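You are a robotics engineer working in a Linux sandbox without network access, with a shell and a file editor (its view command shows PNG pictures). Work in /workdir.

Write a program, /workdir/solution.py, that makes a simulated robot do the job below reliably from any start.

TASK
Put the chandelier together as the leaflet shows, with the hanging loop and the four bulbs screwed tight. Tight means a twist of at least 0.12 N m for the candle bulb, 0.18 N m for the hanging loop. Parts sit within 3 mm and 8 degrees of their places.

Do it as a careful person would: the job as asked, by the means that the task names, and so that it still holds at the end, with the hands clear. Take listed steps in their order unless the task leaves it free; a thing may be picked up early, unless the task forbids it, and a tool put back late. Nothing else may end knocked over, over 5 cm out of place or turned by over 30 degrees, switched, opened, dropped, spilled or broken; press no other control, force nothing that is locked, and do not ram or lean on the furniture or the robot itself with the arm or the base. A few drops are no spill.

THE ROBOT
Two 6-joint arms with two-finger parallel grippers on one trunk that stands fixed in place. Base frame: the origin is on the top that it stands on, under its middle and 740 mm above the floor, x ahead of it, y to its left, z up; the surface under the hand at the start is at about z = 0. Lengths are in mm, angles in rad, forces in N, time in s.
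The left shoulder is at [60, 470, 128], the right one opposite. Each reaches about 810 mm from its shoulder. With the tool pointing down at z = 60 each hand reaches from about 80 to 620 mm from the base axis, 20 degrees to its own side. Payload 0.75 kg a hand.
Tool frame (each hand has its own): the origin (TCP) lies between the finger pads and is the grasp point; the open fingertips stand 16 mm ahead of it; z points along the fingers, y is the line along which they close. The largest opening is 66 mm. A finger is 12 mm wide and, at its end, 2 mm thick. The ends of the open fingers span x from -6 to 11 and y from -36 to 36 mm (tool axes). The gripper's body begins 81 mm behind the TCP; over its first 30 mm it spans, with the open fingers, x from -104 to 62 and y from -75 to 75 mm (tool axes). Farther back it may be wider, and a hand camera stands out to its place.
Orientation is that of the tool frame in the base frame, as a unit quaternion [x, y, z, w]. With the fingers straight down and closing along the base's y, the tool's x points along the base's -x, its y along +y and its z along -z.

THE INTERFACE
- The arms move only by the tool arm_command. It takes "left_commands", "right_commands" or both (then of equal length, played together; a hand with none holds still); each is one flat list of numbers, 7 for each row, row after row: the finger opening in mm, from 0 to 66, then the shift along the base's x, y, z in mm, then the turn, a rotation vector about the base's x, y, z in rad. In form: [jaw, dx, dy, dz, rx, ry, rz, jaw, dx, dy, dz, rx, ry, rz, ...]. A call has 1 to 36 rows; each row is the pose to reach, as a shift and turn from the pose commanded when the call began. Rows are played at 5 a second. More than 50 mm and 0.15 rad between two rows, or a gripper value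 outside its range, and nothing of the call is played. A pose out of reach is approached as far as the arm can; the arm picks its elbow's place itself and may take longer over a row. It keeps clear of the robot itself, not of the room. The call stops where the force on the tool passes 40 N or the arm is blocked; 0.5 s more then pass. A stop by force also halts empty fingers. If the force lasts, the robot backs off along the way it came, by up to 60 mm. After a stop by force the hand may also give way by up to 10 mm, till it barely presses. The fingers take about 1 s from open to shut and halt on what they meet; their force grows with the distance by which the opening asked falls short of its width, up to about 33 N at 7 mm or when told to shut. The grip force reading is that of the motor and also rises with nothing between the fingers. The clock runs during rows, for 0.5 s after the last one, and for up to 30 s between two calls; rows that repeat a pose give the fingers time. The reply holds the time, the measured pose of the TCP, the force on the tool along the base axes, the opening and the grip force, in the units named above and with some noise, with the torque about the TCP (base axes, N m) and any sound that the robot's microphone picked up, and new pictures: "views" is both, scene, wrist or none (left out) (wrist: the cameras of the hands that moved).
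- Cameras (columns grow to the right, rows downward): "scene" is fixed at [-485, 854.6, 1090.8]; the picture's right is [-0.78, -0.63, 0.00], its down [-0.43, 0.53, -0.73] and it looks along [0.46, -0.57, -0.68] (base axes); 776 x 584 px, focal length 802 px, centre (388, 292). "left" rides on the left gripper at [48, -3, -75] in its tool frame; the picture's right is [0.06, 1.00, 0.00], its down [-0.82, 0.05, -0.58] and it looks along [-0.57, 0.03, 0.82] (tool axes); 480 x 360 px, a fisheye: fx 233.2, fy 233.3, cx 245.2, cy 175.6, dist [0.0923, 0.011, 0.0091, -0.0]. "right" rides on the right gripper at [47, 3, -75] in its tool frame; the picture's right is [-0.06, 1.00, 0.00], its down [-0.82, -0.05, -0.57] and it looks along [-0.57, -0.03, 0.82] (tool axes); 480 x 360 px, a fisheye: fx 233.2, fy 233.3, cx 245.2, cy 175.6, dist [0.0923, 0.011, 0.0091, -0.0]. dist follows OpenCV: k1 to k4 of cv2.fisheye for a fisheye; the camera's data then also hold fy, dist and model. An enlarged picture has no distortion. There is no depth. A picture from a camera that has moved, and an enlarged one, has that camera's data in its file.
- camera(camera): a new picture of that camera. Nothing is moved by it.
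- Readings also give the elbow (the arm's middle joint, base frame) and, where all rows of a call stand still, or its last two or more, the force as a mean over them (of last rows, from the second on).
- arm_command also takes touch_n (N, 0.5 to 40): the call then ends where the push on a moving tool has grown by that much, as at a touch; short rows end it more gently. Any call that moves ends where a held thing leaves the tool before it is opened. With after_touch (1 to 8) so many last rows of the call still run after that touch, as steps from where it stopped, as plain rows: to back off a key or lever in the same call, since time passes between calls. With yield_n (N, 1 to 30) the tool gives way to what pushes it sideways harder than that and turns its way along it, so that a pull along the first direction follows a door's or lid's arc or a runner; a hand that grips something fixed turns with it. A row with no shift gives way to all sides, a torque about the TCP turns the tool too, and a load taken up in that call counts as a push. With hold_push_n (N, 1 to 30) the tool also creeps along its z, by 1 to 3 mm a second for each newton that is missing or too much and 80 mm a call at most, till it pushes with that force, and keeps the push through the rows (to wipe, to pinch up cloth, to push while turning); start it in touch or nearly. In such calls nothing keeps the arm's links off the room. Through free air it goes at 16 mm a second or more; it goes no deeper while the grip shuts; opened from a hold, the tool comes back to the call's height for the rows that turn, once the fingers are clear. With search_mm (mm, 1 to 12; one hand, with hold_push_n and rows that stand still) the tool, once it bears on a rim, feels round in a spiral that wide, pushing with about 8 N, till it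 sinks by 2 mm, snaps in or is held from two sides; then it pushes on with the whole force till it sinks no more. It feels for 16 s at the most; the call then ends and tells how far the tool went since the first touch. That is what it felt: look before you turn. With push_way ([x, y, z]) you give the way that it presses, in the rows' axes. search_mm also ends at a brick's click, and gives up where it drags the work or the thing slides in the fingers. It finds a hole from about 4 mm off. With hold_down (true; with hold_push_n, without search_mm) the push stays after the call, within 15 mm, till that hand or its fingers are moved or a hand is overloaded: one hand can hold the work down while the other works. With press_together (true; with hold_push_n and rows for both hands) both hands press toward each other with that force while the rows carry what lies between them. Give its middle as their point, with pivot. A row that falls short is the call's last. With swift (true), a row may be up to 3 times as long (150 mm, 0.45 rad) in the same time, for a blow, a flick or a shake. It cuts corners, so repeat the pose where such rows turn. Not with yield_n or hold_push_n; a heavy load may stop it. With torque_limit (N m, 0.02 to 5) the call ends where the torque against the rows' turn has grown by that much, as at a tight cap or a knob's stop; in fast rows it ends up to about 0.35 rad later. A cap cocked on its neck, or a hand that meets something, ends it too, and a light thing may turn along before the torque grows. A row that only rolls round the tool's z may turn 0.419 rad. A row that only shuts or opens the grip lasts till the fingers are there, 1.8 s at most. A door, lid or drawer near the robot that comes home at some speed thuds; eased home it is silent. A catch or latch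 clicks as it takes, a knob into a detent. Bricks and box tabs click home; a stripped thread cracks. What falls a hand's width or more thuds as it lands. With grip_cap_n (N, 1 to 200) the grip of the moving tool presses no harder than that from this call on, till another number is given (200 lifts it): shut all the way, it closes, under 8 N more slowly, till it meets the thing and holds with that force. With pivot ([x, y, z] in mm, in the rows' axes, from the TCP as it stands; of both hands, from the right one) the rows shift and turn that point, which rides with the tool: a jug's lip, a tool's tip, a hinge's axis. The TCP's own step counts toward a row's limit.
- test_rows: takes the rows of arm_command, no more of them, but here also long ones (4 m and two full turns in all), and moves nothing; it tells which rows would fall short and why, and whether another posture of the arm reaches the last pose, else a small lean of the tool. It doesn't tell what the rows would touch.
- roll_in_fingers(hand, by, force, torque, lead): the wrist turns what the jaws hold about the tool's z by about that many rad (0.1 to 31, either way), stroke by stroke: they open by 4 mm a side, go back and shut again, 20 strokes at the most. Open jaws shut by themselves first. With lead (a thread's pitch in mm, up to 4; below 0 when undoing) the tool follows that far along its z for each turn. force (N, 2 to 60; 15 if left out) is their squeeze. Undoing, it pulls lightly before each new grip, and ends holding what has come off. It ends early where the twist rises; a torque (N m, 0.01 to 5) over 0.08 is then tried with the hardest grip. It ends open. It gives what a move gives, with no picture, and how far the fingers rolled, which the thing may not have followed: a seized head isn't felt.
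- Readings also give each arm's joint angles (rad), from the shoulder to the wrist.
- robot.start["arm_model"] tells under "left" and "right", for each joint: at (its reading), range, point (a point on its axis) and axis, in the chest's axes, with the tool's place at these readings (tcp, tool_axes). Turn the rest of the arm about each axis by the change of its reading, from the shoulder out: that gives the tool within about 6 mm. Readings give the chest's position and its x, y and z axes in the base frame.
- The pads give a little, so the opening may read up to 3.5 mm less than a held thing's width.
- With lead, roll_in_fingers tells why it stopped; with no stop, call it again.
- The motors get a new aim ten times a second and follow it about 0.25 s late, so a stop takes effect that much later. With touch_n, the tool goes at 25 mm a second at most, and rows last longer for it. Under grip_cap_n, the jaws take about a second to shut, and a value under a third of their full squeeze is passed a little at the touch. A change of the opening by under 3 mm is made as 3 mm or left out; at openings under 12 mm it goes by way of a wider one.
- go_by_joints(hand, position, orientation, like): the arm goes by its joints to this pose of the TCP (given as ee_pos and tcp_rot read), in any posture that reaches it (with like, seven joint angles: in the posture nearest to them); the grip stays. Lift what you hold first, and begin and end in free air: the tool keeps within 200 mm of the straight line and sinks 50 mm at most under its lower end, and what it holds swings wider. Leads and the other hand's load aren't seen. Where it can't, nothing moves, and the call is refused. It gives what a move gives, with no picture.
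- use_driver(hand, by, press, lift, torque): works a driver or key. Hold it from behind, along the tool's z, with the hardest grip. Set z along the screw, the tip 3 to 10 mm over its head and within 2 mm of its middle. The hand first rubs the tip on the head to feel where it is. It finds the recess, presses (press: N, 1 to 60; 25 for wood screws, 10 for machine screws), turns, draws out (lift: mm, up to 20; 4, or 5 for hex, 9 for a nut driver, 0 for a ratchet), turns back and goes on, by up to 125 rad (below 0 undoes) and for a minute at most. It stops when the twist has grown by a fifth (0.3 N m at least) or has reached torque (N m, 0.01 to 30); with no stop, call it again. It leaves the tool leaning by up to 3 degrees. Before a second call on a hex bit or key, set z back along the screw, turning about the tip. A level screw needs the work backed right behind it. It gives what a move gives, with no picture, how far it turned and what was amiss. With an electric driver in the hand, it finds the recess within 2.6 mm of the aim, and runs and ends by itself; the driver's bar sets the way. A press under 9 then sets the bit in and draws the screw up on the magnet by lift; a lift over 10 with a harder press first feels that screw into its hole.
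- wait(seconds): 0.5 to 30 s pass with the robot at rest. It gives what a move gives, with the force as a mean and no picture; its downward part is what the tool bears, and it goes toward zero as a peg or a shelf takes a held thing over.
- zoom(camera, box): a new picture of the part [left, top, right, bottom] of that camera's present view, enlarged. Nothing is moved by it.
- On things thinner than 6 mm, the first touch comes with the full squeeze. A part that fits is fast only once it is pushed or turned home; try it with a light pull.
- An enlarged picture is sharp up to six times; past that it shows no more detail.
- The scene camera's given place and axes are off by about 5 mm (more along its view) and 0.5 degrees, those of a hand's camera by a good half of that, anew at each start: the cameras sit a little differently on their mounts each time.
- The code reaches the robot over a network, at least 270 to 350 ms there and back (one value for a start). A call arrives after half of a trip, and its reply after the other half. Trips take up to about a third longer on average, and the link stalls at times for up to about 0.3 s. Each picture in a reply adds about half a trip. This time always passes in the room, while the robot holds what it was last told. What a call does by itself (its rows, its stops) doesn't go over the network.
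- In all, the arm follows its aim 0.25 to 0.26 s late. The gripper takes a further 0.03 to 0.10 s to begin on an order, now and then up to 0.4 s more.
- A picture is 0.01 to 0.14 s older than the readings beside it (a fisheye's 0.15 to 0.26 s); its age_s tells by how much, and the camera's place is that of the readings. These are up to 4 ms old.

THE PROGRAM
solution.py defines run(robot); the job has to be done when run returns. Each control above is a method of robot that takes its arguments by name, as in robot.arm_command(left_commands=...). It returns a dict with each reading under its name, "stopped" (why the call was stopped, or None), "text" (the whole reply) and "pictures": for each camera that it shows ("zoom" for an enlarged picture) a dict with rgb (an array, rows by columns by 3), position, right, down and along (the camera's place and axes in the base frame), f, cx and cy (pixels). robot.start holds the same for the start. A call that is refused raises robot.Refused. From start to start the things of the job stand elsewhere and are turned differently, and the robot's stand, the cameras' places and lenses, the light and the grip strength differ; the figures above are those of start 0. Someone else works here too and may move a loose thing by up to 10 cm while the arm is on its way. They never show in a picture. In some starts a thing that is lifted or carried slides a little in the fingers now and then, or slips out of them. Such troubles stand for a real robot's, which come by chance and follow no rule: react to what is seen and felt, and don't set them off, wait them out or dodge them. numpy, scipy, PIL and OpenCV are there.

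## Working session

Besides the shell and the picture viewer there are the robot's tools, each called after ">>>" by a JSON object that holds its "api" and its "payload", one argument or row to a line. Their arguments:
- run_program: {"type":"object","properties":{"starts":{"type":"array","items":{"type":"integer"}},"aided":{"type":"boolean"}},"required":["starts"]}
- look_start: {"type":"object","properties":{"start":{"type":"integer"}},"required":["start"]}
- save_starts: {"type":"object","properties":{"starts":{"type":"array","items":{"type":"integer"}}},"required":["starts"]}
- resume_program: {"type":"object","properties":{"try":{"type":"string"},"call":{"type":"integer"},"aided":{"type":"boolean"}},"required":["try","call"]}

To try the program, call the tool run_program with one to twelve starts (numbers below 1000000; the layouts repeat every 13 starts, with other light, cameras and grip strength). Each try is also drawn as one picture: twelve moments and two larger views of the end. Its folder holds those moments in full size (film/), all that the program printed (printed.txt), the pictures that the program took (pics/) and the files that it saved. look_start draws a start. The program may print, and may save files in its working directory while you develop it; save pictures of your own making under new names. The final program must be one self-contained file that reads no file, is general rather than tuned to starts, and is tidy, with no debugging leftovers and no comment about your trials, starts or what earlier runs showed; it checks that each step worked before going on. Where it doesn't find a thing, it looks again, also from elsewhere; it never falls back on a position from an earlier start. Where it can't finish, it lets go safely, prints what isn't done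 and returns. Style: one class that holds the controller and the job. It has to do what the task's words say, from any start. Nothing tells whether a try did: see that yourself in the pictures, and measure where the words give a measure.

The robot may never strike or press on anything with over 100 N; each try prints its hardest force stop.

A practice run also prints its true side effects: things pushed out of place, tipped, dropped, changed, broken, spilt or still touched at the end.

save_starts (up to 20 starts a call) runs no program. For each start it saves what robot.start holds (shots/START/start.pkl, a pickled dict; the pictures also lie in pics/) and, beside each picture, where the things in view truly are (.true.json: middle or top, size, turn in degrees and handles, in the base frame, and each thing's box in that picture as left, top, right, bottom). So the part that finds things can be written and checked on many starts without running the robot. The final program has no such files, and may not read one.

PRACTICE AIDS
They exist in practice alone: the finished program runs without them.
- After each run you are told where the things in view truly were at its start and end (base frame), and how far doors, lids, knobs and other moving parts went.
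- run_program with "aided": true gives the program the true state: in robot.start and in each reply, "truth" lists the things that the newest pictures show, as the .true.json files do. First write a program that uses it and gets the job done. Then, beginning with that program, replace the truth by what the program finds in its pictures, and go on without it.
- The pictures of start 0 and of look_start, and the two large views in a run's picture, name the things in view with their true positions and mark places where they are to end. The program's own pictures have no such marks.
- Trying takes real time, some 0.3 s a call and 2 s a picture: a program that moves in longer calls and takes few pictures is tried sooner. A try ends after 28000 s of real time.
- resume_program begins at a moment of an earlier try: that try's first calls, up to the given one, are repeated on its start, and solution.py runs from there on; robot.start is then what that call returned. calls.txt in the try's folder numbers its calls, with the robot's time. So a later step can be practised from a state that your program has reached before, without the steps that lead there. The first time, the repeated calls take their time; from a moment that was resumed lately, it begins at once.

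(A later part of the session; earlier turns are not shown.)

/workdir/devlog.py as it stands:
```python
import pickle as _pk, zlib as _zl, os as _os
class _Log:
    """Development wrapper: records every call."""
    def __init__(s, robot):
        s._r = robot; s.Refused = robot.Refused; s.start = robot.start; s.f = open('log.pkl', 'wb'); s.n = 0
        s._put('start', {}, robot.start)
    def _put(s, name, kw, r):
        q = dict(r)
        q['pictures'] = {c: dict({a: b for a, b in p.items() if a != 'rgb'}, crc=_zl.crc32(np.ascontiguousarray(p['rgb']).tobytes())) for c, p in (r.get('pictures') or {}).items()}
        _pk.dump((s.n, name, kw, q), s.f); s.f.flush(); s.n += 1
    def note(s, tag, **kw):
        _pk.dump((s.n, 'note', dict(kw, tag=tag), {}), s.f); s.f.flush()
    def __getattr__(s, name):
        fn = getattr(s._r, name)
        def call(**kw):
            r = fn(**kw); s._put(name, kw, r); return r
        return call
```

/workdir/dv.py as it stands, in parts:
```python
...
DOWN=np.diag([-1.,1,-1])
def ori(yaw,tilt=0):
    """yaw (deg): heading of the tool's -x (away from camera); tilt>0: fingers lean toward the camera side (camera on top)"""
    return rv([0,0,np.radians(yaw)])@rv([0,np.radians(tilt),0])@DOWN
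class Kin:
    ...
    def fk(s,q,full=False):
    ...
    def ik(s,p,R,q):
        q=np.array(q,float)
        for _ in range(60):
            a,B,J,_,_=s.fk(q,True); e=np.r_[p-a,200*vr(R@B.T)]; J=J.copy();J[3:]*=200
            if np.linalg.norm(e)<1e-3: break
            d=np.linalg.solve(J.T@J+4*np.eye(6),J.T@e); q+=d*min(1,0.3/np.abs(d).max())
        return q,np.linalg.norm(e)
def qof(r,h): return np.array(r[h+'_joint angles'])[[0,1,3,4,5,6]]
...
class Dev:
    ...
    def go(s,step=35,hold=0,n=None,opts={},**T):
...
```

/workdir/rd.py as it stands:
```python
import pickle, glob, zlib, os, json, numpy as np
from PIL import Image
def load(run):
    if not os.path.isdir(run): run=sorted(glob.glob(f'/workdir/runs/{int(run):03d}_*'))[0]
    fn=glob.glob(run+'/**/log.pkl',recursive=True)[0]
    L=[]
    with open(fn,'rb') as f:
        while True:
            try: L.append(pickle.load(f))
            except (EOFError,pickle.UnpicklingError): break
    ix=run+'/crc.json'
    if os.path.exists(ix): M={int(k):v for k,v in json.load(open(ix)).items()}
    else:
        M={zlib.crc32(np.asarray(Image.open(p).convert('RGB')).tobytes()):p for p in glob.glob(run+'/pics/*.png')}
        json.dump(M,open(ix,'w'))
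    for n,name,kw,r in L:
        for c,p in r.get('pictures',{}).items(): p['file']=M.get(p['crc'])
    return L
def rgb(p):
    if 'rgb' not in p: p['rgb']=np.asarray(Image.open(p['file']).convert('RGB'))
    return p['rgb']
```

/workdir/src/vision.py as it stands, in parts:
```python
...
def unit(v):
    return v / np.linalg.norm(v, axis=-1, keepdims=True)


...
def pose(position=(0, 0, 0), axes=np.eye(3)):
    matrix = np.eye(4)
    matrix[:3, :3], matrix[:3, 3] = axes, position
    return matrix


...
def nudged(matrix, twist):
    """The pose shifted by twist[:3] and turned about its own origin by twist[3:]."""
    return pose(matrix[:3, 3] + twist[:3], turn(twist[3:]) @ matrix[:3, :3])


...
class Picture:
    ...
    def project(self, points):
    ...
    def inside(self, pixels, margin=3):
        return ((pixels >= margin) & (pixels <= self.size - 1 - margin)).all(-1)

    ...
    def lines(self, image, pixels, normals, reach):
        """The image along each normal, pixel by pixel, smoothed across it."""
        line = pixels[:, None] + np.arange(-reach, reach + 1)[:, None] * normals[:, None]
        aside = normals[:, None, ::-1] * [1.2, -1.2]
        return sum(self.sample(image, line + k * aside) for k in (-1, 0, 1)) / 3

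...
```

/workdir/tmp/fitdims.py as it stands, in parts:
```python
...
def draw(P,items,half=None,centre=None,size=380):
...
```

View /workdir/tmp/b.png

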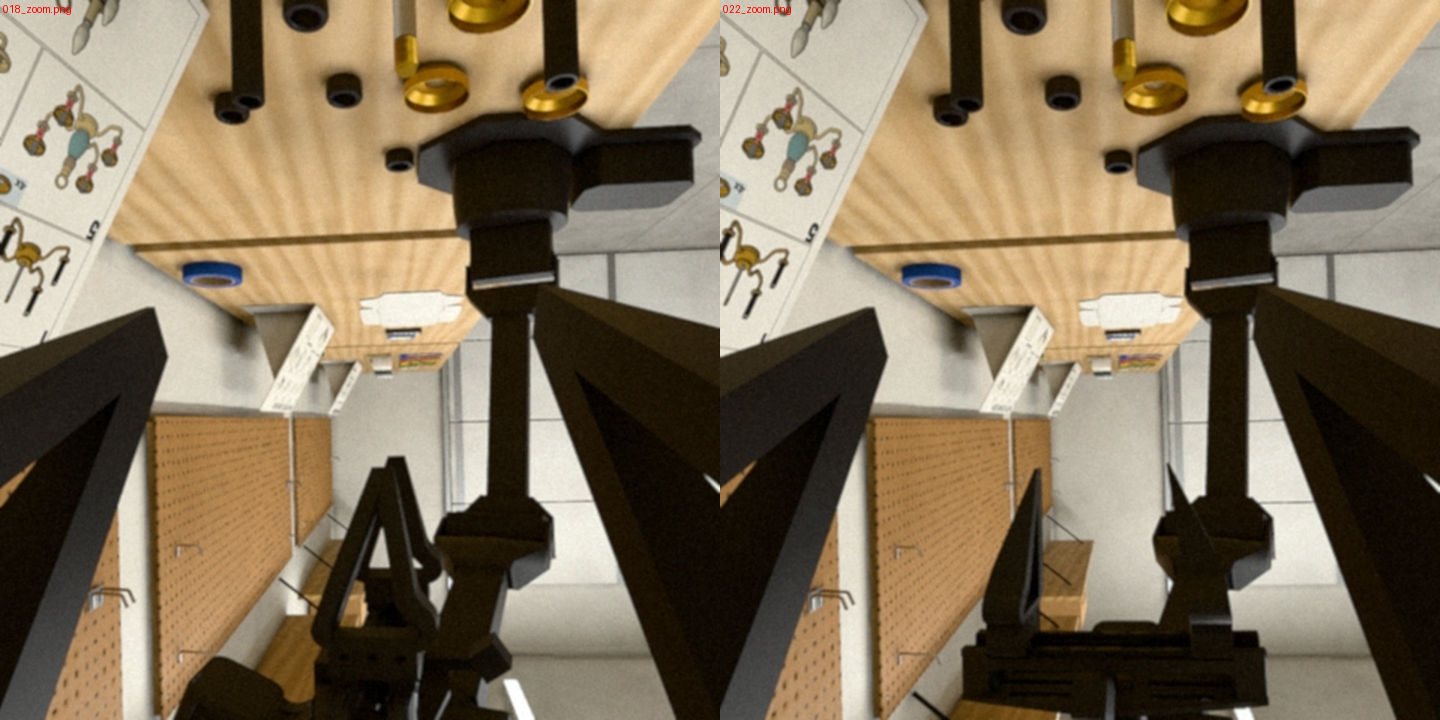

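```bash
cd /workdir; cat > tmp/fing2.py <<'EOF'
import sys; sys.path.insert(0,'/workdir'); sys.path.insert(0,'/workdir/src'); sys.path.insert(0,'/workdir/tmp')
import rd, dv, pickle
from vision import *
from scipy.optimize import least_squares
from PIL import Image
from fitdims import draw
np.set_printoptions(suppress=True,linewidth=170,precision=2)
Ps=[P for P in pickle.load(open('tmp/fing.pkl','rb')) if P.w>10]
M={'left':[-4.4,-2.75,2.6],'right':[2.9,3.4,-5.1]}
# rough far points by hand
Z={'left':{'ridgeR':[(383,165),(767-384,180),(1151-768,192)],'lowL':[(0,362),(440-384,383),(884-768,383)],'ridgeL':[(0,155),(0,170),(0,199)]}}
def path(x,s,w): 
    p=np.array([[x[0],x[1],-14],[x[2],x[3],16+x[8]],[x[2],0,16+x[8]],[x[4],0,16+x[8]],[x[5],x[6],-34]]); p[:,1]=s*(p[:,1]+w/2+x[7]); return p
x=np.array([16,10,7.4,1.2,-2.4,-18,0,0,0.]); m=np.r_[-4.4,-4,2.6,0,0,0,2.9,2.7,-5.1,0,0,0]
def setp(P,m): k=6*(P.h=='right'); P.pose=nudged(P.told,np.r_[m[k:k+3],np.radians(m[k+3:k+6])])
def pts(P,x):
    U=[];N=[]
    for s in(-1,1):
        p=path(x,s,P.w)
        for a,b,n in((0,1,14),(2,3,6),(3,4,14)):
            t=((np.arange(n)+.8)/(n+.6))[:,None]; W=p[a]+t*(p[b]-p[a]); u=P.project(W); d=unit(P.project(W+.01*(p[b]-p[a]))-u); U.append(u); N.append(d[:,::-1]*[1,-1]*-s)
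    return np.vstack(U),np.vstack(N)
for R in(22,14,8,4,3,2):
    E=[]
    for P in Ps:
        setp(P,m); u,n=pts(P,x); g=P.lines(P.tones,u,n,R+2).mean(-1); sl=(g[:,2:]-g[:,:-2])/2
        k=sl[:,1:-1].argmax(1)+1; a=np.arange(len(u)); b,h,c=sl[a,k-1],sl[a,k],sl[a,k+1]; o=k-R-1+np.clip(.5*(c-b)/np.maximum(2*h-b-c,1e-6),-.5,.5)
        E.append((u+o[:,None]*n,(h>12)&P.inside(u,5)))
    def f(v):
        r=[]
        for P,(e,ok) in zip(Ps,E):
            setp(P,v[9:]); u,n=pts(P,v[:9]); r.append(((e-u)*n).sum(1)[ok]*(2 if P.zoom else 1.5))
        return np.r_[np.concatenate(r),(v[9:]-np.r_[M['left'],0,0,0,M['right'],0,0,0])/np.tile([1,1,1,.3,.3,.3],2)*3,(v[:9]-[16,10,7.4,1.2,-2.4,-18,0,0,0])/[9,9,2,.5,2,9,1,.5,.1]*3]
    r=least_squares(f,np.r_[x,m],loss='soft_l1'); x,m=r.x[:9],r.x[9:]; print(R,x,m,np.median(np.abs(r.fun)))
out=[]
for P in Ps: setp(P,m); out.append(draw(P,[pts(P,x)[0]],size=400))
Image.fromarray(np.vstack([np.hstack(out[i:i+4]) for i in range(0,12,4)])).save('tmp/a.png')
L=rd.load(8)
on=False
for h in('left','right'):
  K=dv.Kin(L[0][3],h); on=False; print(h); prev=None
  for n,name,kw,r in L:
    if name in('arm_command','wait'): last=r
    if name=='note' and kw['tag']=='cmd':
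        q=K.ik(*dv.pose(last,h),dv.qof(last,h))[0]; qc=K.ik(*kw['cmd'][h],q)[0]
        if prev is not None and n<62: print(n,'lag',(1000*(qc-q)).round(1),'move',(1000*(q-prev)).round(1),'tau',(K.fk(q,True)[2]/np.r_[[1000]*3,1,1,1][:,None]).T@np.r_[last[h+'_contact_force'],last[h+'_moment']])
        prev=q
print(L[2][3]['pictures']['left'], L[4][3].keys(), L[0][3]['arm_model']['left'])
EOF
python tmp/fing2.py | cut -c1-400
```

```text
22 [ 13.09  17.14   7.08   3.63  -2.32 -21.1    5.38   0.1   -0.  ] [-4.01 -4.74  2.09 -0.43 -0.06 -0.21  2.74  3.47 -4.74  0.41  0.09  0.23] 0.47853317112610405
14 [ 12.81  17.87   7.29   2.88  -2.32 -21.09   5.37   0.09  -0.  ] [-4.03 -4.9   2.21 -0.5  -0.09 -0.29  2.67  3.36 -4.79  0.37  0.11  0.18] 0.41895099720470796
8 [ 12.81  17.91   7.21   3.19  -2.26 -21.1    5.38   0.09  -0.  ] [-4.01 -5.04  2.26 -0.55 -0.1  -0.36  2.67  3.36 -4.79  0.37  0.13  0.17] 0.4063186537037413
4 [ 12.76  18.05   7.23   3.13  -2.26 -21.11   5.38   0.09  -0.  ] [-4.01 -5.06  2.27 -0.56 -0.1  -0.37  2.67  3.35 -4.79  0.37  0.13  0.17] 0.3977939616131334
3 [ 12.79  17.99   7.2    3.21  -2.25 -21.1    5.38   0.09  -0.  ] [-4.01 -5.07  2.27 -0.56 -0.1  -0.38  2.67  3.35 -4.79  0.36  0.13  0.17] 0.39720859733297986
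2 [ 12.78  18.     7.21   3.19  -2.25 -21.11   5.38   0.09  -0.  ] [-4.01 -5.07  2.27 -0.56 -0.1  -0.38  2.67  3.35 -4.79  0.36  0.13  0.17] 0.3977267096601621
left
3 lag [-27.6   1.4  19.8  18.1 -22.8 -20.2] move [-0.4 -0.5  1.1 -0.  -0.6  0.6] tau [ 0.41 -0.29 -2.    0.27 -0.95 -0.09]
6 lag [-25.3   2.1  18.8  18.1 -22.5 -17.9] move [-2.3 -0.7  1.  -0.  -0.3 -2.3] tau [ 0.14  0.31 -0.55  0.12 -0.6  -0.07]
9 lag [-25.6   1.3  19.5  20.2 -24.4 -20.1] move [ 0.3  0.8 -0.7 -2.   1.8  2.2] tau [ 0.38  0.16 -0.63  0.31 -0.59 -0.03]
12 lag [-24.9   1.7  19.2  20.2 -24.4 -22.1] move [-0.7 -0.4  0.3 -0.   0.1  2. ] tau [-0.01 -0.   -0.66 -0.03 -0.49 -0.04]
15 lag [ 3.5  3.8  7.3  3.9 -3.3 -8.8] move [  185.4   570.  -1100.4    16.3   519.7  -846.3] tau [-0.55  0.96  2.26 -0.29  1.51  0.1 ]
18 lag [ -9.4 -26.9  56.4  30.8 -51.1   1.9] move [  13.1   30.6  -48.9  -27.4   46.6 1560.2] tau [-0.24  0.59  1.87 -0.12  1.44 -0.06]
21 lag [ 10.3  -2.3  10.7 -21.9 -19.2  11.9] move [ -202.8  -231.5   770.8    52.4  -548.5 -2811.3] tau [-0.35  0.11 -1.88 -0.05 -1.3   0.09]
22 lag [ 18.9  -3.4  35.1 -22.2 -34.5  22.7] move [-162.  -501.2  472.9    0.2   20.3 -164.2] tau [-0.01 -0.17 -1.84  0.08 -1.11  0.07]
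26 lag [ 21.4   3.3  28.2 -22.8 -36.4  27. ] move [ -9.5  -2.2   3.7   0.6   0.7 -11.3] tau [ 0.13  0.09 -0.94  0.23 -0.65  0.1 ]
27 lag [ 21.8   7.9  25.3 -22.1 -36.5  27.3] move [-7.2 -0.3 -0.5 -0.7 -1.  -7.2] tau [ 0.01  0.22  0.01  0.08 -0.01  0.07]
28 lag [ 18.1  11.7  21.9 -21.5 -34.9  21.9] move [-3.1  0.7  0.1 -0.6 -2.7 -1.4] tau [ 0.31 -0.07 -0.06  0.37  0.18  0.09]
29 lag [ 16.9  11.8  18.4 -22.1 -33.6  20.8] move [-5.6  4.4  0.1  0.6 -2.5 -5.7] tau [0.4  0.11 0.89 0.4  0.52 0.09]
30 lag [ 16.2  12.2  14.7 -20.8 -33.   21.8] move [-6.   4.1  0.3 -1.3 -1.7 -7.7] tau [0.36 0.26 1.67 0.35 0.82 0.06]
31 lag [ 19.1  10.   14.6 -21.9 -34.7  24.8] move [-9.5  6.8 -3.4  1.1  0.6 -9.6] tau [0.24 0.13 1.78 0.29 1.09 0.11]
32 lag [ 25.7   4.9  18.5 -21.9 -33.5  31.4] move [-0.   0.5 -0.4 -0.  -0.1 -0. ] tau [ 0.13  0.08  0.91 -0.01  0.65 -0.08]
33 lag [ 30.2   0.1  22.4 -21.9 -32.5  31.4] move [ 2.2  0.3 -0.5  0.1  0.2  6.6] tau [-0.28  0.3  -0.01 -0.29 -0.22 -0.05]
34 lag [ 29.6  -2.8  26.  -22.  -33.   29.1] move [ 7.3 -1.6 -0.2  0.1  1.5  9. ] tau [-0.33  0.02 -1.19 -0.35 -0.82 -0.09]
35 lag [ 30.    0.7  27.7 -20.8 -34.3  29.3] move [ 6.5 -8.   1.6 -1.2  2.4  6.6] tau [-0.33  0.03 -1.74 -0.35 -1.2  -0.07]
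36 lag [ 31.3   0.   27.5 -21.5 -35.2  28. ] move [ 5.5 -3.8  3.5  0.7  2.   8.3] tau [-0.31 -0.13 -1.6  -0.37 -0.93 -0.08]
37 lag [ 31.8   0.7  29.3 -22.8 -35.   28.4] move [ 6.5 -5.1  1.5  1.3  1.   6.5] tau [-0.15 -0.16 -1.89 -0.16 -1.15 -0.06]
38 lag [ 28.5  -1.2  29.5 -21.  -33.6  27.8] move [10.4 -2.4  3.1 -1.8 -0.2  7.7] tau [-0.26 -0.37 -1.77 -0.32 -0.87 -0.1 ]
39 lag [ 28.9   0.1  27.5 -21.  -32.8  28.2] move [ 6.7 -5.6  5.1  0.   0.4  6.8] tau [-0.15 -0.03 -1.46 -0.24 -0.95 -0.07]
40 lag [ 24.2  -0.   24.9 -21.1 -29.9  20.8] move [11.9 -4.2  5.7  0.1 -1.8 14.6] tau [-0.22 -0.   -1.6  -0.23 -0.99 -0.04]
41 lag [ 16.9   3.5  22.4 -21.8 -32.7  13.5] move [ 0.1  0.8 -0.6  0.7  1.6  0.1] tau [ 0.02  0.17 -0.6   0.05 -0.59  0.05]
42 lag [ 12.5   8.3  18.5 -21.  -31.9  13.5] move [-2.7 -0.5  0.7 -0.7 -2.  -7.2] tau [ 0.32 -0.41 -0.66  0.39  0.06  0.07]
43 lag [ 14.1  10.8  16.4 -21.  -32.4  16.9] move [ -8.7   1.9  -1.1  -0.1  -0.7 -10.4] tau [ 0.38 -0.06  0.55  0.39  0.51  0.05]
44 lag [ 10.9   5.6  19.8 -21.  -30.7  13.7] move [-2.6 -0.1  0.4 -0.  -0.2 -2.6] tau [ 0.32  0.24  0.48  0.33 -0.01  0.07]
45 lag [ 10.3   1.   23.2 -21.6 -31.5  13.1] move [-5.3 -0.7  0.5  0.6  2.2 -5.3] tau [ 0.3  -0.07 -1.13  0.35 -0.78  0.05]
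46 lag [ 14.   -1.4  26.9 -20.9 -31.1  15. ] move [-9.7 -2.9  0.1 -0.7  1.1 -7.9] tau [ 0.16  0.11 -1.4   0.24 -1.06  0.09]
47 lag [ 11.4   3.5  23.4 -20.9 -32.6  12.3] move [ -3.4 -10.2   7.3  -0.    2.9  -3.4] tau [ 0.24 -0.06 -1.25  0.3  -0.84  0.07]
48 lag [ 14.9   0.2  24.1 -21.4 -32.1  17.6] move [ -9.6  -1.9   3.    0.5   1.  -11.4] tau [ 0.31 -0.06 -1.62  0.42 -0.99  0.1 ]
49 lag [ 19.5   2.   25.8 -22.7 -33.3  20.5] move [-10.9  -7.1   2.    1.2   2.8  -9.2] tau [ 0.1  -0.07 -1.25  0.2  -0.84  0.08]
50 lag [ 25.8   7.7  21.4 -22.7 -34.7  26.7] move [ 0.  -0.5  0.7  0.  -0.2  0. ] tau [ 0.17  0.08 -0.6   0.17 -0.36  0.  ]
51 lag [ 29.   12.2  17.6 -22.7 -35.2  28.2] move [ 3.   0.8  0.1  0.  -1.   4.7] tau [-0.22 -0.34 -0.13 -0.31  0.34 -0.09]
52 lag [ 29.6  12.7  14.5 -21.4 -35.   28.9] move [ 5.4  4.7 -0.7 -1.3 -1.6  5.4] tau [-0.1  -0.22  0.64 -0.21  0.69 -0.09]
53 lag [ 32.4  11.2  13.1 -22.7 -35.8  29. ] move [ 3.2  6.8 -2.5  1.3 -0.6  5.8] tau [ 0.02  0.49  2.21 -0.13  1.03 -0.11]
54 lag [ 27.6  13.8   9.8 -22.8 -34.9  24.3] move [10.7  2.7 -0.6  0.1 -2.4 10.6] tau [-0.26  0.07  1.55 -0.36  1.   -0.09]
55 lag [ 30.1  12.3   9.2 -21.6 -35.2  26.8] move [ 3.3  6.8 -3.3 -1.2 -1.1  3.4] tau [-0.23  0.33  1.92 -0.31  1.09 -0.06]
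56 lag [ 29.1  13.2  10.5 -22.9 -34.8  28.6] move [ 6.8  4.4 -5.2  1.3 -1.9  4. ] tau [-0.15  0.36  1.71 -0.28  0.84 -0.09]
57 lag [ 27.2  13.4   9.2 -23.  -33.6  26.7] move [ 7.6  5.1 -2.8  0.1 -2.6  7.5] tau [-0.17  0.07  1.41 -0.32  0.95 -0.12]
58 lag [ 30.8  15.4   7.  -23.  -33.3  30.4] move [ 1.9  3.3 -1.8  0.  -1.6  1.9] tau [-0.16  0.37  2.03 -0.26  1.02 -0.1 ]
59 lag [ 25.    9.8  11.5 -23.  -32.2  24.5] move [ 0.3  0.2 -0.5  0.   0.3  0.3] tau [-0.18  0.36  0.8  -0.2   0.24 -0.03]
60 lag [ 19.3   4.   16.2 -23.  -31.1  20.6] move [-0.   0.5 -0.7 -0.   0.2 -1.8] tau [ 0.21  0.14 -0.11  0.29 -0.22  0.08]
61 lag [ 16.8  -1.6  20.7 -23.  -30.   19.8] move [-3.2  0.3 -0.5 -0.1  0.3 -4.9] tau [ 0.35  0.16 -0.75  0.45 -0.7   0.09]
right
3 lag [-6.2 10.7  5.3 -5.9  1.6 -5.5] move [-0.3  0.6  0.9  0.2  0.5 -0.4] tau [ 0.1  -0.65 -0.53  0.07  0.05  0.09]
6 lag [-6.   6.9  6.  -5.5 -1.8 -7.2] move [-0.3  3.8 -0.8 -0.4  3.4  1.8] tau [ 0.11 -0.73 -0.27  0.19  0.2   0.05]
9 lag [-5.3  6.   5.5 -5.5 -2.4 -6.6] move [-0.6  0.9  0.5  0.   0.5 -0.7] tau [ 0.26 -0.39  0.    0.18  0.17  0.09]
12 lag [-5.1  6.   3.5 -5.7 -2.3 -6.2] move [-0.2  0.   1.9  0.2 -0.1 -0.3] tau [ 0.13 -0.5  -0.54  0.04  0.02  0.04]
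15 lag [ 16.8  -4.4  11.7 -14.4 -15.4   4.7] move [  691.4  -501.1   402.6   673.7 -1080.5 -1211.7] tau [-0.58 -1.13 -1.62  0.18 -0.48  0.01]
18 lag [ 13.6  -5.   10.2 -10.8 -13.9   2.9] move [ 3.2  0.6  1.5 -3.6 -1.5  1.9] tau [-0.42 -0.94 -1.24  0.17 -0.29  0.03]
21 lag [ -3.  -12.6 -15.6 -11.8   2.1   7.2] move [ 365.2  741.6 -848.1 -763.4  803.8 1027.2] tau [ 0.38  1.4   1.7   0.2   0.66 -0.08]
22 lag [ 10.3 -23.4  29.7  -9.8 -14.2   8.2] move [  63.4  369.4 -634.    -2.   246.4   75.7] tau [-0.02  1.4   3.15  0.05  2.97 -0.07]
26 lag [  5.4 -25.6  32.7 -10.  -12.2   3.1] move [ 1.2  6.  -9.8  0.3  1.   1.3] tau [-0.32  0.27  1.07 -0.08  1.13 -0.02]
27 lag [  1.6 -18.4  20.4  -9.8  -9.8  -0.5] move [-0.  -3.3  5.3 -0.2  0.8 -0.1] tau [ 0.15  1.67  3.08  0.12  2.74 -0.02]
28 lag [ -1.4 -17.4  19.  -11.2 -10.9  -4.1] move [-0.7  3.  -5.8  1.4  4.3 -0.2] tau [0.19 1.5  3.23 0.09 3.04 0.07]
29 lag [ -3.8 -13.6   4.1  -9.8   1.7  -5.9] move [-1.3  0.3  7.5 -1.4 -9.3 -1.9] tau [ 0.3  -1.74 -2.32  0.17 -1.71  0.05]
30 lag [ -1.2  -6.7 -12.8  -9.7  11.5  -3.2] move [-6.3 -2.7  9.1 -0.1 -6.3 -6.4] tau [ 0.32 -1.96 -2.61  0.14 -1.9   0.09]
31 lag [ -1.   -5.7 -15.2 -11.   11.5  -3.4] move [-4.   3.5 -5.6  1.3  3.7 -3.5] tau [ 0.2  -0.04  0.04  0.1   0.04  0.08]
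32 lag [  4.2  -9.  -10.6 -11.   10.1   1.7] move [-1.4 -1.1  3.4 -0.  -2.3 -1.4] tau [ 0.03 -1.31 -2.1   0.06 -1.7   0.01]
33 lag [  7.8 -13.2  -4.7 -10.7   5.6   5.5] move [ 0.1 -0.   1.9 -0.3  1.  -0. ] tau [ 0.22 -1.84 -2.76  0.13 -2.16 -0.12]
34 lag [ 10.9 -13.9  -3.5  -9.4   6.7   4.6] move [ 0.6 -3.5  6.3 -1.3 -4.4  4.6] tau [ 0.08 -0.56 -1.02  0.06 -0.93 -0.08]
35 lag [ 13.2 -21.6   5.2 -10.5   1.3   6.6] move [ 1.4  3.7 -1.5  1.1  2.1  1.7] tau [-0.08 -0.82 -1.43 -0.02 -1.24 -0.14]
36 lag [ 10.9 -25.   -0.6  -8.5   3.6   4.9] move [ 6.1 -0.5 12.8 -2.  -5.4  5.4] tau [ 0.03 -1.37 -3.52  0.08 -3.4  -0.05]
37 lag [  9.1 -27.2   4.1  -8.6   1.2   4.7] move [ 5.6 -1.5  2.1  0.1 -0.6  4. ] tau [-0.33 -1.4  -3.47 -0.08 -3.35 -0.1 ]
38 lag [ 10.  -23.3  -7.3 -10.    7.2   3.7] move [ 2.8 -7.6 18.   1.4 -8.9  4.7] tau [-0.24 -1.62 -3.86 -0.05 -3.56 -0.1 ]
39 lag [ 10.7 -29.6   5.5  -9.9  -2.1   4.4] move [ 3.1  2.8 -6.4 -0.1  6.4  3.1] tau [-0.02  0.23 -1.48  0.01 -1.98 -0.1 ]
40 lag [ 11.1 -28.8   5.8 -10.2  -0.3   4.7] move [ 3.4 -4.3  6.   0.3 -4.5  3.5] tau [-0.6  -1.6  -3.81 -0.2  -3.55 -0.07]
41 lag [  5.4 -21.2  -7.6  -8.8   6.9  -0.6] move [ 1.9 -4.2  7.2 -1.3 -4.5  1.5] tau [-0.28 -0.34 -2.16 -0.07 -2.4  -0.01]
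42 lag [  2.5 -16.8 -11.1 -10.2   4.5  -3.9] move [-0.9 -0.9 -2.9  1.4  5.3 -0.5] tau [0.35 2.11 2.31 0.18 1.34 0.06]
43 lag [ -1.8 -17.5  -5.5 -10.2  -0.3  -3.9] move [  0.5   4.4 -12.1  -0.    7.7  -3.8] tau [ 0.41  1.44  0.79  0.16 -0.02  0.07]
44 lag [ -0.8  -2.  -21.3  -9.2   7.1  -2.7] move [ -0.1  -0.2 -11.9  -1.    5.   -0.3] tau [-0.16  1.81  2.85 -0.02  2.28  0.07]
45 lag [  0.7   1.  -13.4 -11.3   3.2  -1.9] move [ -0.6  13.4 -37.8   2.1  17.4   0.2] tau [0.62 1.59 3.37 0.24 3.17 0.02]
46 lag [  2.2   4.5 -22.2 -11.3   8.4  -0.6] move [ -0.5  14.1 -23.8   0.    9.7  -0.4] tau [ 0.17  2.06  3.59  0.06  3.22 -0.03]
47 lag [  3.1   2.6 -22.  -11.4  10.2   0.1] move [  0.   21.3 -36.2   0.1  14.9   0.2] tau [-0.27  1.98  3.3  -0.09  3.02 -0.04]
48 lag [  1.9   4.9 -24.3  -7.   11.9   0.2] move [  2.1  19.7 -39.   -4.3  17.6   0.8] tau [ 0.19  1.61  2.96  0.13  2.95 -0.02]
49 lag [  3.4   6.5 -27.2  -8.5  11.7   1.1] move [ -0.7  24.5 -46.6   1.5  23.6   0. ] tau [ 0.32  1.84  2.9   0.12  2.86 -0.05]
50 lag [  3.5 -24.8   4.2 -10.7   0.1   0.6] move [ -1.    5.3  18.1   2.1 -11.8  -0.4] tau [-0.15 -1.33 -2.65  0.01 -2.81 -0.01]
51 lag [  2.4 -24.7  -4.5 -10.4   5.8  -1.9] move [  0.3 -22.2  50.   -0.3 -25.    1.5] tau [-0.03 -1.2  -3.3  -0.01 -3.67  0.02]
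52 lag [  1.9 -29.8   4.6 -10.3   1.9  -2.2] move [ -0.5 -14.3  27.1  -0.1 -12.8  -0.6] tau [ 0.21 -1.75 -3.61  0.09 -3.55  0.06]
53 lag [  1.  -31.5   7.8 -10.3   0.4  -2.9] move [ -0.  -16.   29.3  -0.  -13.3  -0.2] tau [ 0.17 -0.97 -3.3   0.11 -3.61  0.01]
54 lag [  0.3 -32.5  10.6  -8.9   0.1  -3.1] move [ -0.2 -15.3  27.   -1.4 -13.2  -0.8] tau [ 0.05 -0.9  -3.46  0.06 -3.76  0.07]
55 lag [  0.  -36.6  15.9 -10.2  -2.7  -3.7] move [ -0.6 -11.3  22.4   1.3  -9.6  -0.3] tau [ 0.09 -1.31 -3.6   0.07 -3.57  0.04]
56 lag [ -1.5 -24.8  -2.1  -8.8   5.1  -4.7] move [  0.6 -26.2  44.   -1.4 -19.3   0.1] tau [ 0.46 -1.11 -3.53  0.23 -3.47  0.02]
57 lag [ -2.2 -28.4   5.1  -8.7   1.4  -5.3] move [ -0.3 -10.2  17.3  -0.   -7.1  -0.4] tau [-0.1  -1.26 -3.75 -0.01 -3.58  0.06]
58 lag [ -2.7 -25.1  -0.6  -8.7   3.8  -5.7] move [ -0.4 -16.5  29.1  -0.  -12.6  -0.5] tau [ 0.55 -1.29 -3.76  0.26 -3.48  0.09]
59 lag [ -1.6  -9.3 -10.6  -9.1   3.7  -3.1] move [ -0.2  -2.6 -13.4   0.4  10.3  -1.7] tau [-0.01  2.04  2.81  0.    1.9   0.06]
60 lag [ -1.3  -0.2 -12.5  -6.8   5.2  -4. ] move [  0.7   4.7 -22.6  -2.3   9.3   1.8] tau [-0.13  2.27  3.74 -0.03  2.91  0.02]
61 lag [ 0.1 -1.9 -8.9 -8.2  1.7 -3.1] move [ -0.4  16.1 -29.6   1.4  15.    0.1] tau [-0.01  2.06  3.6   0.03  2.97  0.02]Traceback (most recent call last):
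  File "/workdir/tmp/fing2.py", line 48, in <module>
    print(L[2][3]['pictures']['left'], L[4][3].keys(), L[0][3]['arm_model']['left'])
          ~~~~~~~^^^^^^^^^^^^
KeyError: 'pictures'
```

View /workdir/tmp/a.png

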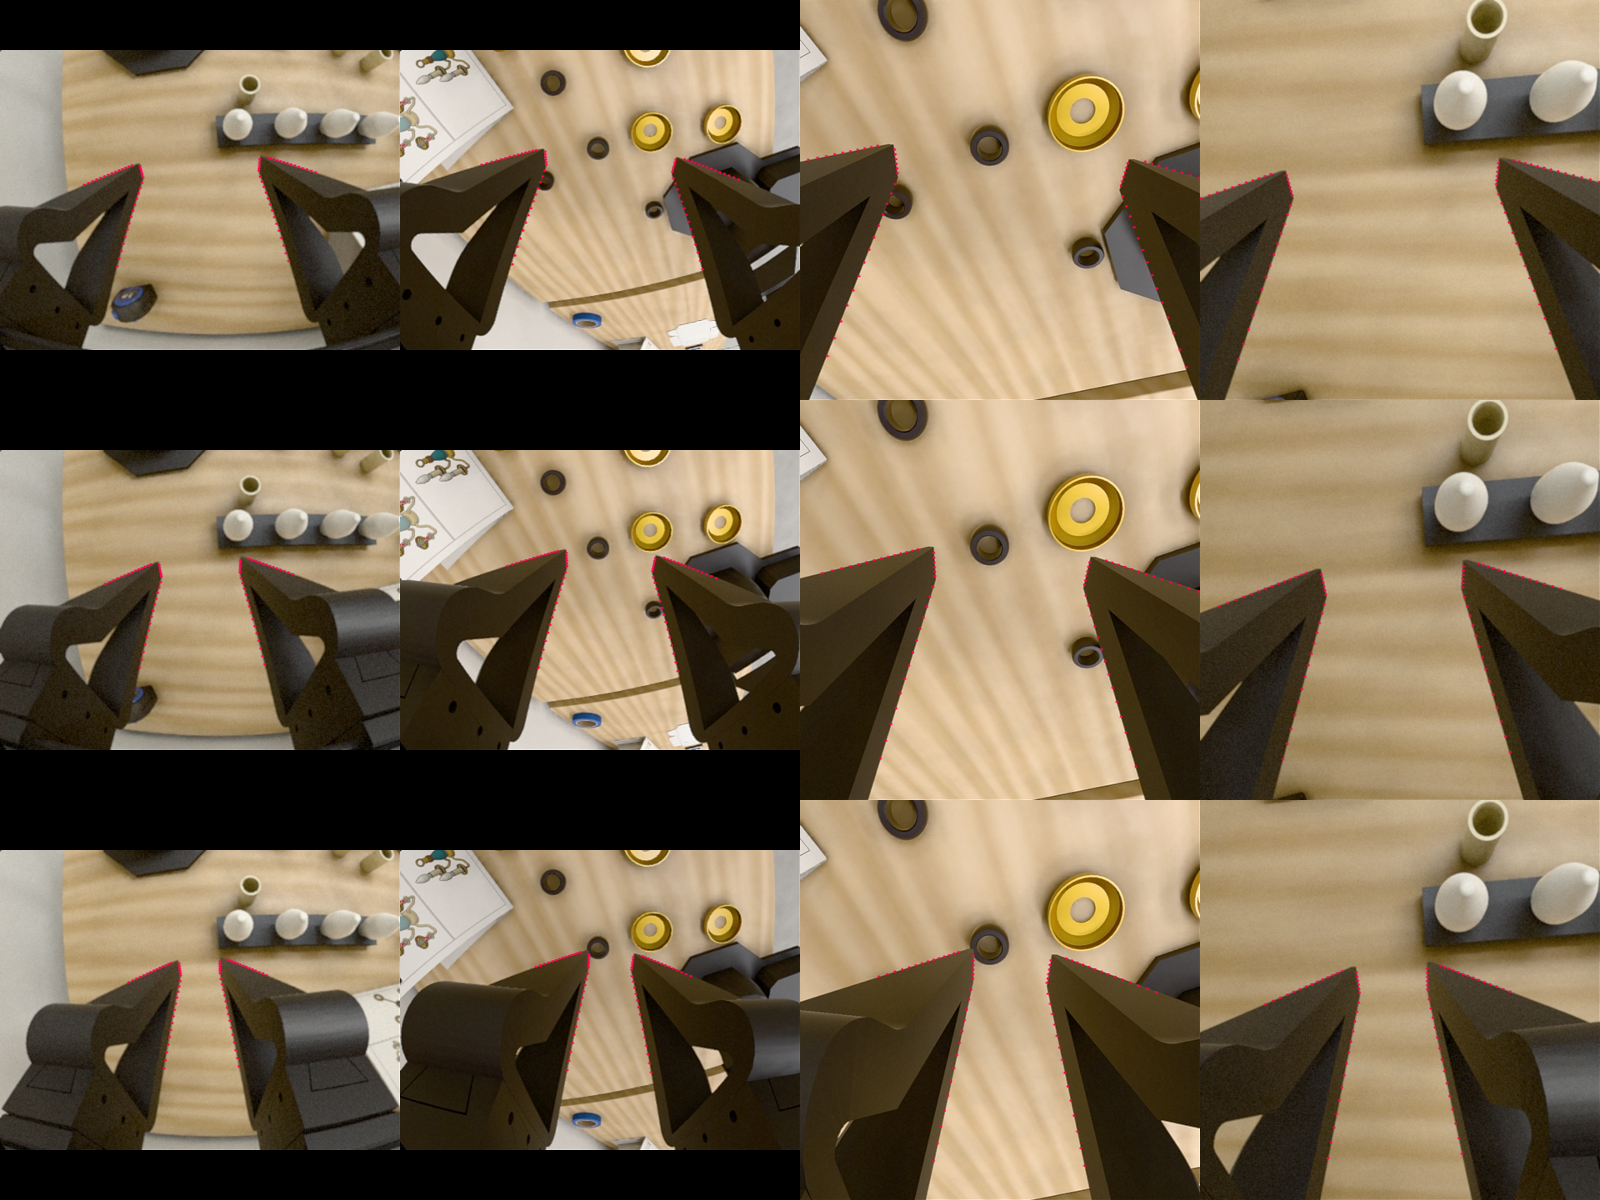

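```bash
cd /workdir
cat > solution.py <<'EOF'
import sys; sys.path.insert(0,'/workdir')
from dv import *
def run(robot):
    d=Dev(robot)
    for h in d.cmd: print(h,robot.start[h+'_tcp_rot'],robot.start[h+'_ee_pos']); d.cmd[h]=(d.cmd[h][0],DOWN)
    d.go(left=((200,250,150),ori(-60)),right=((200,-60,230),ori(70,-15)),hold=2)
    q={h:d.kin[h].ik(*d.cmd[h],qof(d.r,h))[0] for h in d.cmd}
    d.rb.note('small')
    for st in [8]*4+[1.5]*14+[-8]*2+[-1.5]*24+[0]*2+[8]*2+[1.5]*16:
        for h in q: q[h]=q[h]+st/1000*np.array([1,1,-1,1,1,1])
        d.go(**{h:d.kin[h].fk(q[h]) for h in q})
    print(d.rb.zoom(camera='right',box=[125,40,365,280]).keys())
    print({k:v for k,v in d.rb.camera(camera='right')['pictures']['right'].items() if k!='rgb'})
    print(d.r['text']); print(robot.start['arm_model']['left'])
EOF
```

```text
(no output)
```

>>> {"api": "run_program", "payload": {
  "starts": [9,3],
  "aided": true
}}

```text
start 9: the program ran to its end; ended at 74 s after 67 calls; force stops 0; side effects: none; picture: runs/009_start9/film.png
truly, at the start (base frame, mm): drip dish middle [10.0, 116.0, 9.0], turned -95.0 degrees; candle collar middle [250.0, 192.0, 8.0], turned -120.0 degrees; candle sleeve middle [133.0, -180.0, 25.0], turned -72.0 degrees; drip dish middle [45.0, 327.0, 9.0], turned -71.0 degrees; candle collar middle [232.0, 300.0, 8.0], turned -80.0 degrees; candle sleeve middle [155.0, -129.0, 25.0], turned -120.0 degrees; drip dish middle [123.0, 192.0, 9.0], turned -105.0 degrees; candle collar middle [337.0, 317.0, 8.0], turned -98.0 degrees; candle sleeve middle [116.0, -274.0, 25.0], turned -107.0 degrees; drip dish middle [152.0, 304.0, 9.0], turned -83.0 degrees; candle collar middle [184.0, 447.0, 8.0], turned -100.0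 degrees; candle sleeve middle [217.0, -344.0, 25.0], turned -106.0 degrees; center vase middle [64.0, -161.0, 34.0], turned -111.0 degrees; neck bead middle [42.0, -281.0, 14.0], turned -113.0 degrees; candle bulb middle [270.0, -166.0, 50.0], turned -90.0 degrees; candle bulb middle [270.0, -232.0, 50.0], turned -90.0 degrees
truly, at the end (base frame, mm): drip dish middle [10.0, 116.0, 9.0], turned -95.0 degrees; candle collar middle [250.0, 192.0, 8.0], turned -120.0 degrees; candle sleeve middle [133.0, -180.0, 25.0], turned -72.0 degrees; drip dish middle [45.0, 327.0, 9.0], turned -71.0 degrees; candle collar middle [232.0, 300.0, 8.0], turned -80.0 degrees; candle sleeve middle [155.0, -129.0, 25.0], turned -120.0 degrees; drip dish middle [123.0, 192.0, 9.0], turned -105.0 degrees; candle collar middle [337.0, 317.0, 8.0], turned -98.0 degrees; candle sleeve middle [116.0, -274.0, 25.0], turned -107.0 degrees; drip dish middle [152.0, 304.0, 9.0], turned -83.0 degrees; candle collar middle [184.0, 447.0, 8.0], turned -100.0 degrees; candle sleeve middle [217.0, -344.0, 25.0], turned -106.0 degrees; center vase middle [64.0, -161.0, 34.0], turned -111.0 degrees; neck bead middle [42.0, -281.0, 14.0], turned -113.0 degrees; candle bulb middle [270.0, -166.0, 50.0], turned -90.0 degrees; candle bulb middle [270.0, -232.0, 50.0], turned -90.0 degrees
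left [0.004, 1.0, 0.01, -0.005] [287.1, 27.4, 239.6]
right [0.001, 1.0, -0.003, -0.009] [374.5, -364.3, 242.0]
dict_keys(['stopped', 'text', '1.71 times; it has an f, cx and cy of its own', 'truth', 'pictures'])
{'position': array([ 159.2, -108.3,  285.9]), 'right': array([-0.9157,  0.3974,  0.0593]), 'down': array([0.3154, 0.6199, 0.7185]), 'along': array([ 0.2488,  0.6766, -0.6931]), 'f': 233.2, 'cx': 245.2, 'cy': 175.6, 'fy': 233.3, 'dist': array([ 0.0923,  0.011 ,  0.0091, -0.    ]), 'model': 'fisheye', 'age_s': 0.197}
clock: 72.9
left_ee_pos: [186.1, 242.5, 156.5]
left_tcp_rot: [0.496, 0.868, -0.002, -0.031]
left_contact_force: [-1.0, 4.3, -2.5]
left_moment: [-0.01, -0.06, -0.11]
left_gripper_width: 65.9
left_grasp_force: 0.0
left_joint angles: [1.037, -0.258, 0.0, 2.091, 0.035, 1.365, -0.01]
left_elbow: [49.9, 486.9, 433.0]
right_ee_pos: [180.0, -50.9, 221.6]
right_tcp_rot: [-0.568, 0.817, 0.075, 0.066]
right_contact_force: [-0.7, -8.2, -3.6]
right_moment: [0.06, -0.1, 0.08]
right_gripper_width: 65.9
right_grasp_force: 0.0
right_joint angles: [1.276, 0.126, 0.0, 1.447, 0.038, 1.374, 0.056]
right_elbow: [88.0, -377.2, 417.9]
left joints allow a turn about the tool's z of: [2.967, -2.967]
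right joints allow a turn about the tool's z of: [2.967, -2.967]
chest position: [0.1, -0.2, 127.9]
chest axes: [[1.0, 0.0, 0.0], [0.0, 1.0, 0.0], [0.0, 0.0, 1.0]]
{'at': [1.09624, 0.59516, 0.0, 0.64944, 0.0007, 1.91916, 1.08943], 'range': [[-3.05433, 3.05433], [-1.81514, 1.22173], [0.0, 0.0], [0.03491, 3.10669], [-3.05433, 3.05433], [-1.8326, 2.19911], [-3.05433, 3.05433]], 'point': [[60.0, 470.0, -48.0], [60.0, 470.0, 0.0], [60.0, 470.0, 0.0], [159.4, 276.5, 215.1], [246.0, 108.0, 279.1], [289.2, 23.8, 311.2], [288.1, 25.8, 206.5]], 'axis': [[0.0, 0.0, -1.0], [0.8895, 0.457, 0.0], [0.0, 0.0, 0.0], [0.8895, 0.457, 0.0], [-0.4329, 0.8426, -0.3204], [0.8896, 0.4568, -0.0006], [0.0107, -0.0195, 0.9998]], 'slides': [False, False, False, False, False, False, False], 'tcp': [287.2, 27.6, 111.5], 'tool_axes': [[-0.9999, 0.0061, 0.01], [0.0063, 0.9998, 0.0194], [-0.0099, 0.0195, -0.9998]]}

start 3: the program ran to its end; ended at 71 s after 67 calls; force stops 0; side effects: none; picture: runs/009_start3/film.png
truly, at the start (base frame, mm): drip dish middle [48.0, 238.0, 9.0], turned -92.0 degrees; candle collar middle [288.0, 191.0, 8.0], turned -68.0 degrees; candle sleeve middle [169.0, -153.0, 25.0], turned -80.0 degrees; drip dish middle [82.0, 334.0, 9.0], turned -88.0 degrees; candle collar middle [275.0, 262.0, 8.0], turned -75.0 degrees; candle sleeve middle [210.0, -225.0, 25.0], turned -87.0 degrees; drip dish middle [201.0, 225.0, 9.0], turned -100.0 degrees; candle collar middle [325.0, 377.0, 8.0], turned -67.0 degrees; candle sleeve middle [131.0, -336.0, 25.0], turned -104.0 degrees; drip dish middle [195.0, 325.0, 9.0], turned -55.0 degrees; candle collar middle [260.0, 428.0, 8.0], turned -52.0 degrees; candle sleeve middle [207.0, -348.0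, 25.0], turned -76.0 degrees; center vase middle [84.0, -137.0, 34.0], turned -111.0 degrees; neck bead middle [104.0, -246.0, 14.0], turned -103.0 degrees; candle bulb middle [270.0, -166.0, 50.0], turned -90.0 degrees; candle bulb middle [270.0, -232.0, 50.0], turned -90.0 degrees
truly, at the end (base frame, mm): drip dish middle [48.0, 238.0, 9.0], turned -92.0 degrees; candle collar middle [288.0, 191.0, 8.0], turned -68.0 degrees; candle sleeve middle [169.0, -153.0, 25.0], turned -80.0 degrees; drip dish middle [82.0, 334.0, 9.0], turned -88.0 degrees; candle collar middle [275.0, 262.0, 8.0], turned -75.0 degrees; candle sleeve middle [210.0, -225.0, 25.0], turned -87.0 degrees; drip dish middle [201.0, 225.0, 9.0], turned -100.0 degrees; candle collar middle [325.0, 377.0, 8.0], turned -67.0 degrees; candle sleeve middle [131.0, -336.0, 25.0], turned -104.0 degrees; drip dish middle [195.0, 325.0, 9.0], turned -55.0 degrees; candle collar middle [260.0, 428.0, 8.0], turned -52.0 degrees; candle sleeve middle [207.0, -348.0, 25.0], turned -76.0 degrees; center vase middle [84.0, -137.0, 34.0], turned -111.0 degrees; neck bead middle [104.0, -246.0, 14.0], turned -103.0 degrees; candle bulb middle [270.0, -166.0, 50.0], turned -90.0 degrees; candle bulb middle [270.0, -232.0, 50.0], turned -90.0 degrees
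left [0.004, 1.0, 0.011, -0.006] [287.5, 23.2, 238.8]
right [0.0, 1.0, -0.005, -0.008] [315.8, -275.3, 311.9]
dict_keys(['stopped', 'text', '1.71 times; it has an f, cx and cy of its own', 'truth', 'pictures'])
{'position': array([ 156.3, -109.3,  285.4]), 'right': array([-0.9152,  0.3992,  0.0546]), 'down': array([0.3136, 0.6208, 0.7185]), 'along': array([ 0.2529,  0.6747, -0.6934]), 'f': 233.2, 'cx': 245.2, 'cy': 175.6, 'fy': 233.3, 'dist': array([ 0.0923,  0.011 ,  0.0091, -0.    ]), 'model': 'fisheye', 'age_s': 0.182}
clock: 69.7
left_ee_pos: [185.5, 242.8, 155.9]
left_tcp_rot: [0.498, 0.867, 0.001, -0.035]
left_contact_force: [-1.9, 5.5, -2.6]
left_moment: [-0.03, -0.08, -0.12]
left_gripper_width: 65.9
left_grasp_force: 0.1
left_joint angles: [1.042, -0.255, 0.0, 2.089, 0.033, 1.368, -0.01]
left_elbow: [50.8, 485.1, 432.9]
right_ee_pos: [177.4, -52.1, 221.0]
right_tcp_rot: [-0.568, 0.817, 0.073, 0.066]
right_contact_force: [-0.8, -6.3, -2.2]
right_moment: [-0.09, -0.01, 0.06]
right_gripper_width: 65.9
right_grasp_force: 0.1
right_joint angles: [1.283, 0.122, 0.0, 1.454, 0.033, 1.372, 0.065]
right_elbow: [86.9, -377.8, 419.1]
left joints allow a turn about the tool's z of: [2.967, -2.967]
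right joints allow a turn about the tool's z of: [2.967, -2.967]
chest position: [0.1, 0.0, 128.0]
chest axes: [[1.0, 0.0, 0.0], [0.0, 1.0, 0.0], [0.0, 0.0, 1.0]]
{'at': [1.09973, 0.62797, 0.0, 0.59359, 0.00087, 1.94534, 1.09101], 'range': [[-3.05433, 3.05433], [-1.81514, 1.22173], [0.0, 0.0], [0.03491, 3.10669], [-3.05433, 3.05433], [-1.8326, 2.19911], [-3.05433, 3.05433]], 'point': [[60.0, 470.0, -48.0], [60.0, 470.0, 0.0], [60.0, 470.0, 0.0], [161.9, 270.0, 207.8], [247.2, 102.5, 276.2], [289.8, 18.8, 310.4], [288.5, 21.1, 205.7]], 'axis': [[0.0, 0.0, -1.0], [0.8911, 0.4539, 0.0], [0.0, 0.0, 0.0], [0.8911, 0.4539, 0.0], [-0.4265, 0.8373, -0.3421], [0.8912, 0.4536, -0.0008], [0.0122, -0.0223, 0.9997]], 'slides': [False, False, False, False, False, False, False], 'tcp': [287.5, 23.3, 110.8], 'tool_axes': [[-0.9999, 0.0081, 0.0116], [0.0084, 0.9997, 0.0222], [-0.0114, 0.0222, -0.9997]]}
```

```bash
cd /workdir; cat > plot.py <<'EOF'
import numpy as np, cv2
COL=[(220,0,0),(0,0,220),(0,150,0),(200,120,0),(150,0,150),(0,150,150)]
def panel(series,title='',w=400,h=260):
    im=np.full((h,w,3),255,np.uint8); X=np.concatenate([s[0] for s in series]);Y=np.concatenate([s[1] for s in series])
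    x0,x1,y0,y1=X.min(),X.max()+1e-9,Y.min(),Y.max()+1e-9
    for k,(x,y) in enumerate(series):
        p=np.c_[45+(np.array(x)-x0)/(x1-x0)*(w-55),h-20-(np.array(y)-y0)/(y1-y0)*(h-40)].astype(np.int32)
        cv2.polylines(im,[p],False,COL[k%6],1,cv2.LINE_AA)
        for q in p: cv2.circle(im,tuple(map(int,q)),2,COL[k%6],-1)
    for t,o in((title,(50,12)),(f'{y1:.1f}',(0,24)),(f'{y0:.1f}',(0,h-20)),(f'{x0:.1f}',(40,h-5)),(f'{x1:.1f}',(w-45,h-5))): cv2.putText(im,t,o,0,.4,(0,0,0),1,cv2.LINE_AA)
    return im
def grid(ims,cols,out):
    ims=list(ims); ims+=[ims[0]*0]*(-len(ims)%cols)
    cv2.imwrite(out,np.vstack([np.hstack(ims[i:i+cols]) for i in range(0,len(ims),cols)])[...,::-1])
EOF
cat > tmp/fr.py <<'EOF'
import sys; sys.path.insert(0,'/workdir')
import rd,dv,plot,numpy as np
ims={}
for s in(9,3):
  L=rd.load(f'/workdir/runs/009_start{s}')
  for h in('left','right'):
    K=dv.Kin(L[0][3],h); Q=[];C=[]
    for n,name,kw,r in L:
        if name=='arm_command': last=r
        if name=='note' and kw['tag']=='cmd': q=dv.qof(last,h); Q.append(q); C.append(K.ik(*kw['cmd'][h],q)[0])
    Q=np.array(Q);C=np.array(C)
    for j in range(6): ims.setdefault((h,j),[]).append((1000*(C[:,j]-C[0,j]),1000*(Q[:,j]-C[0,j])))
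plot.grid([plot.panel(v,str(k),400,330) for k,v in ims.items()],4,'tmp/a.png')
EOF
python tmp/fr.py
```

```text
(no output)
```

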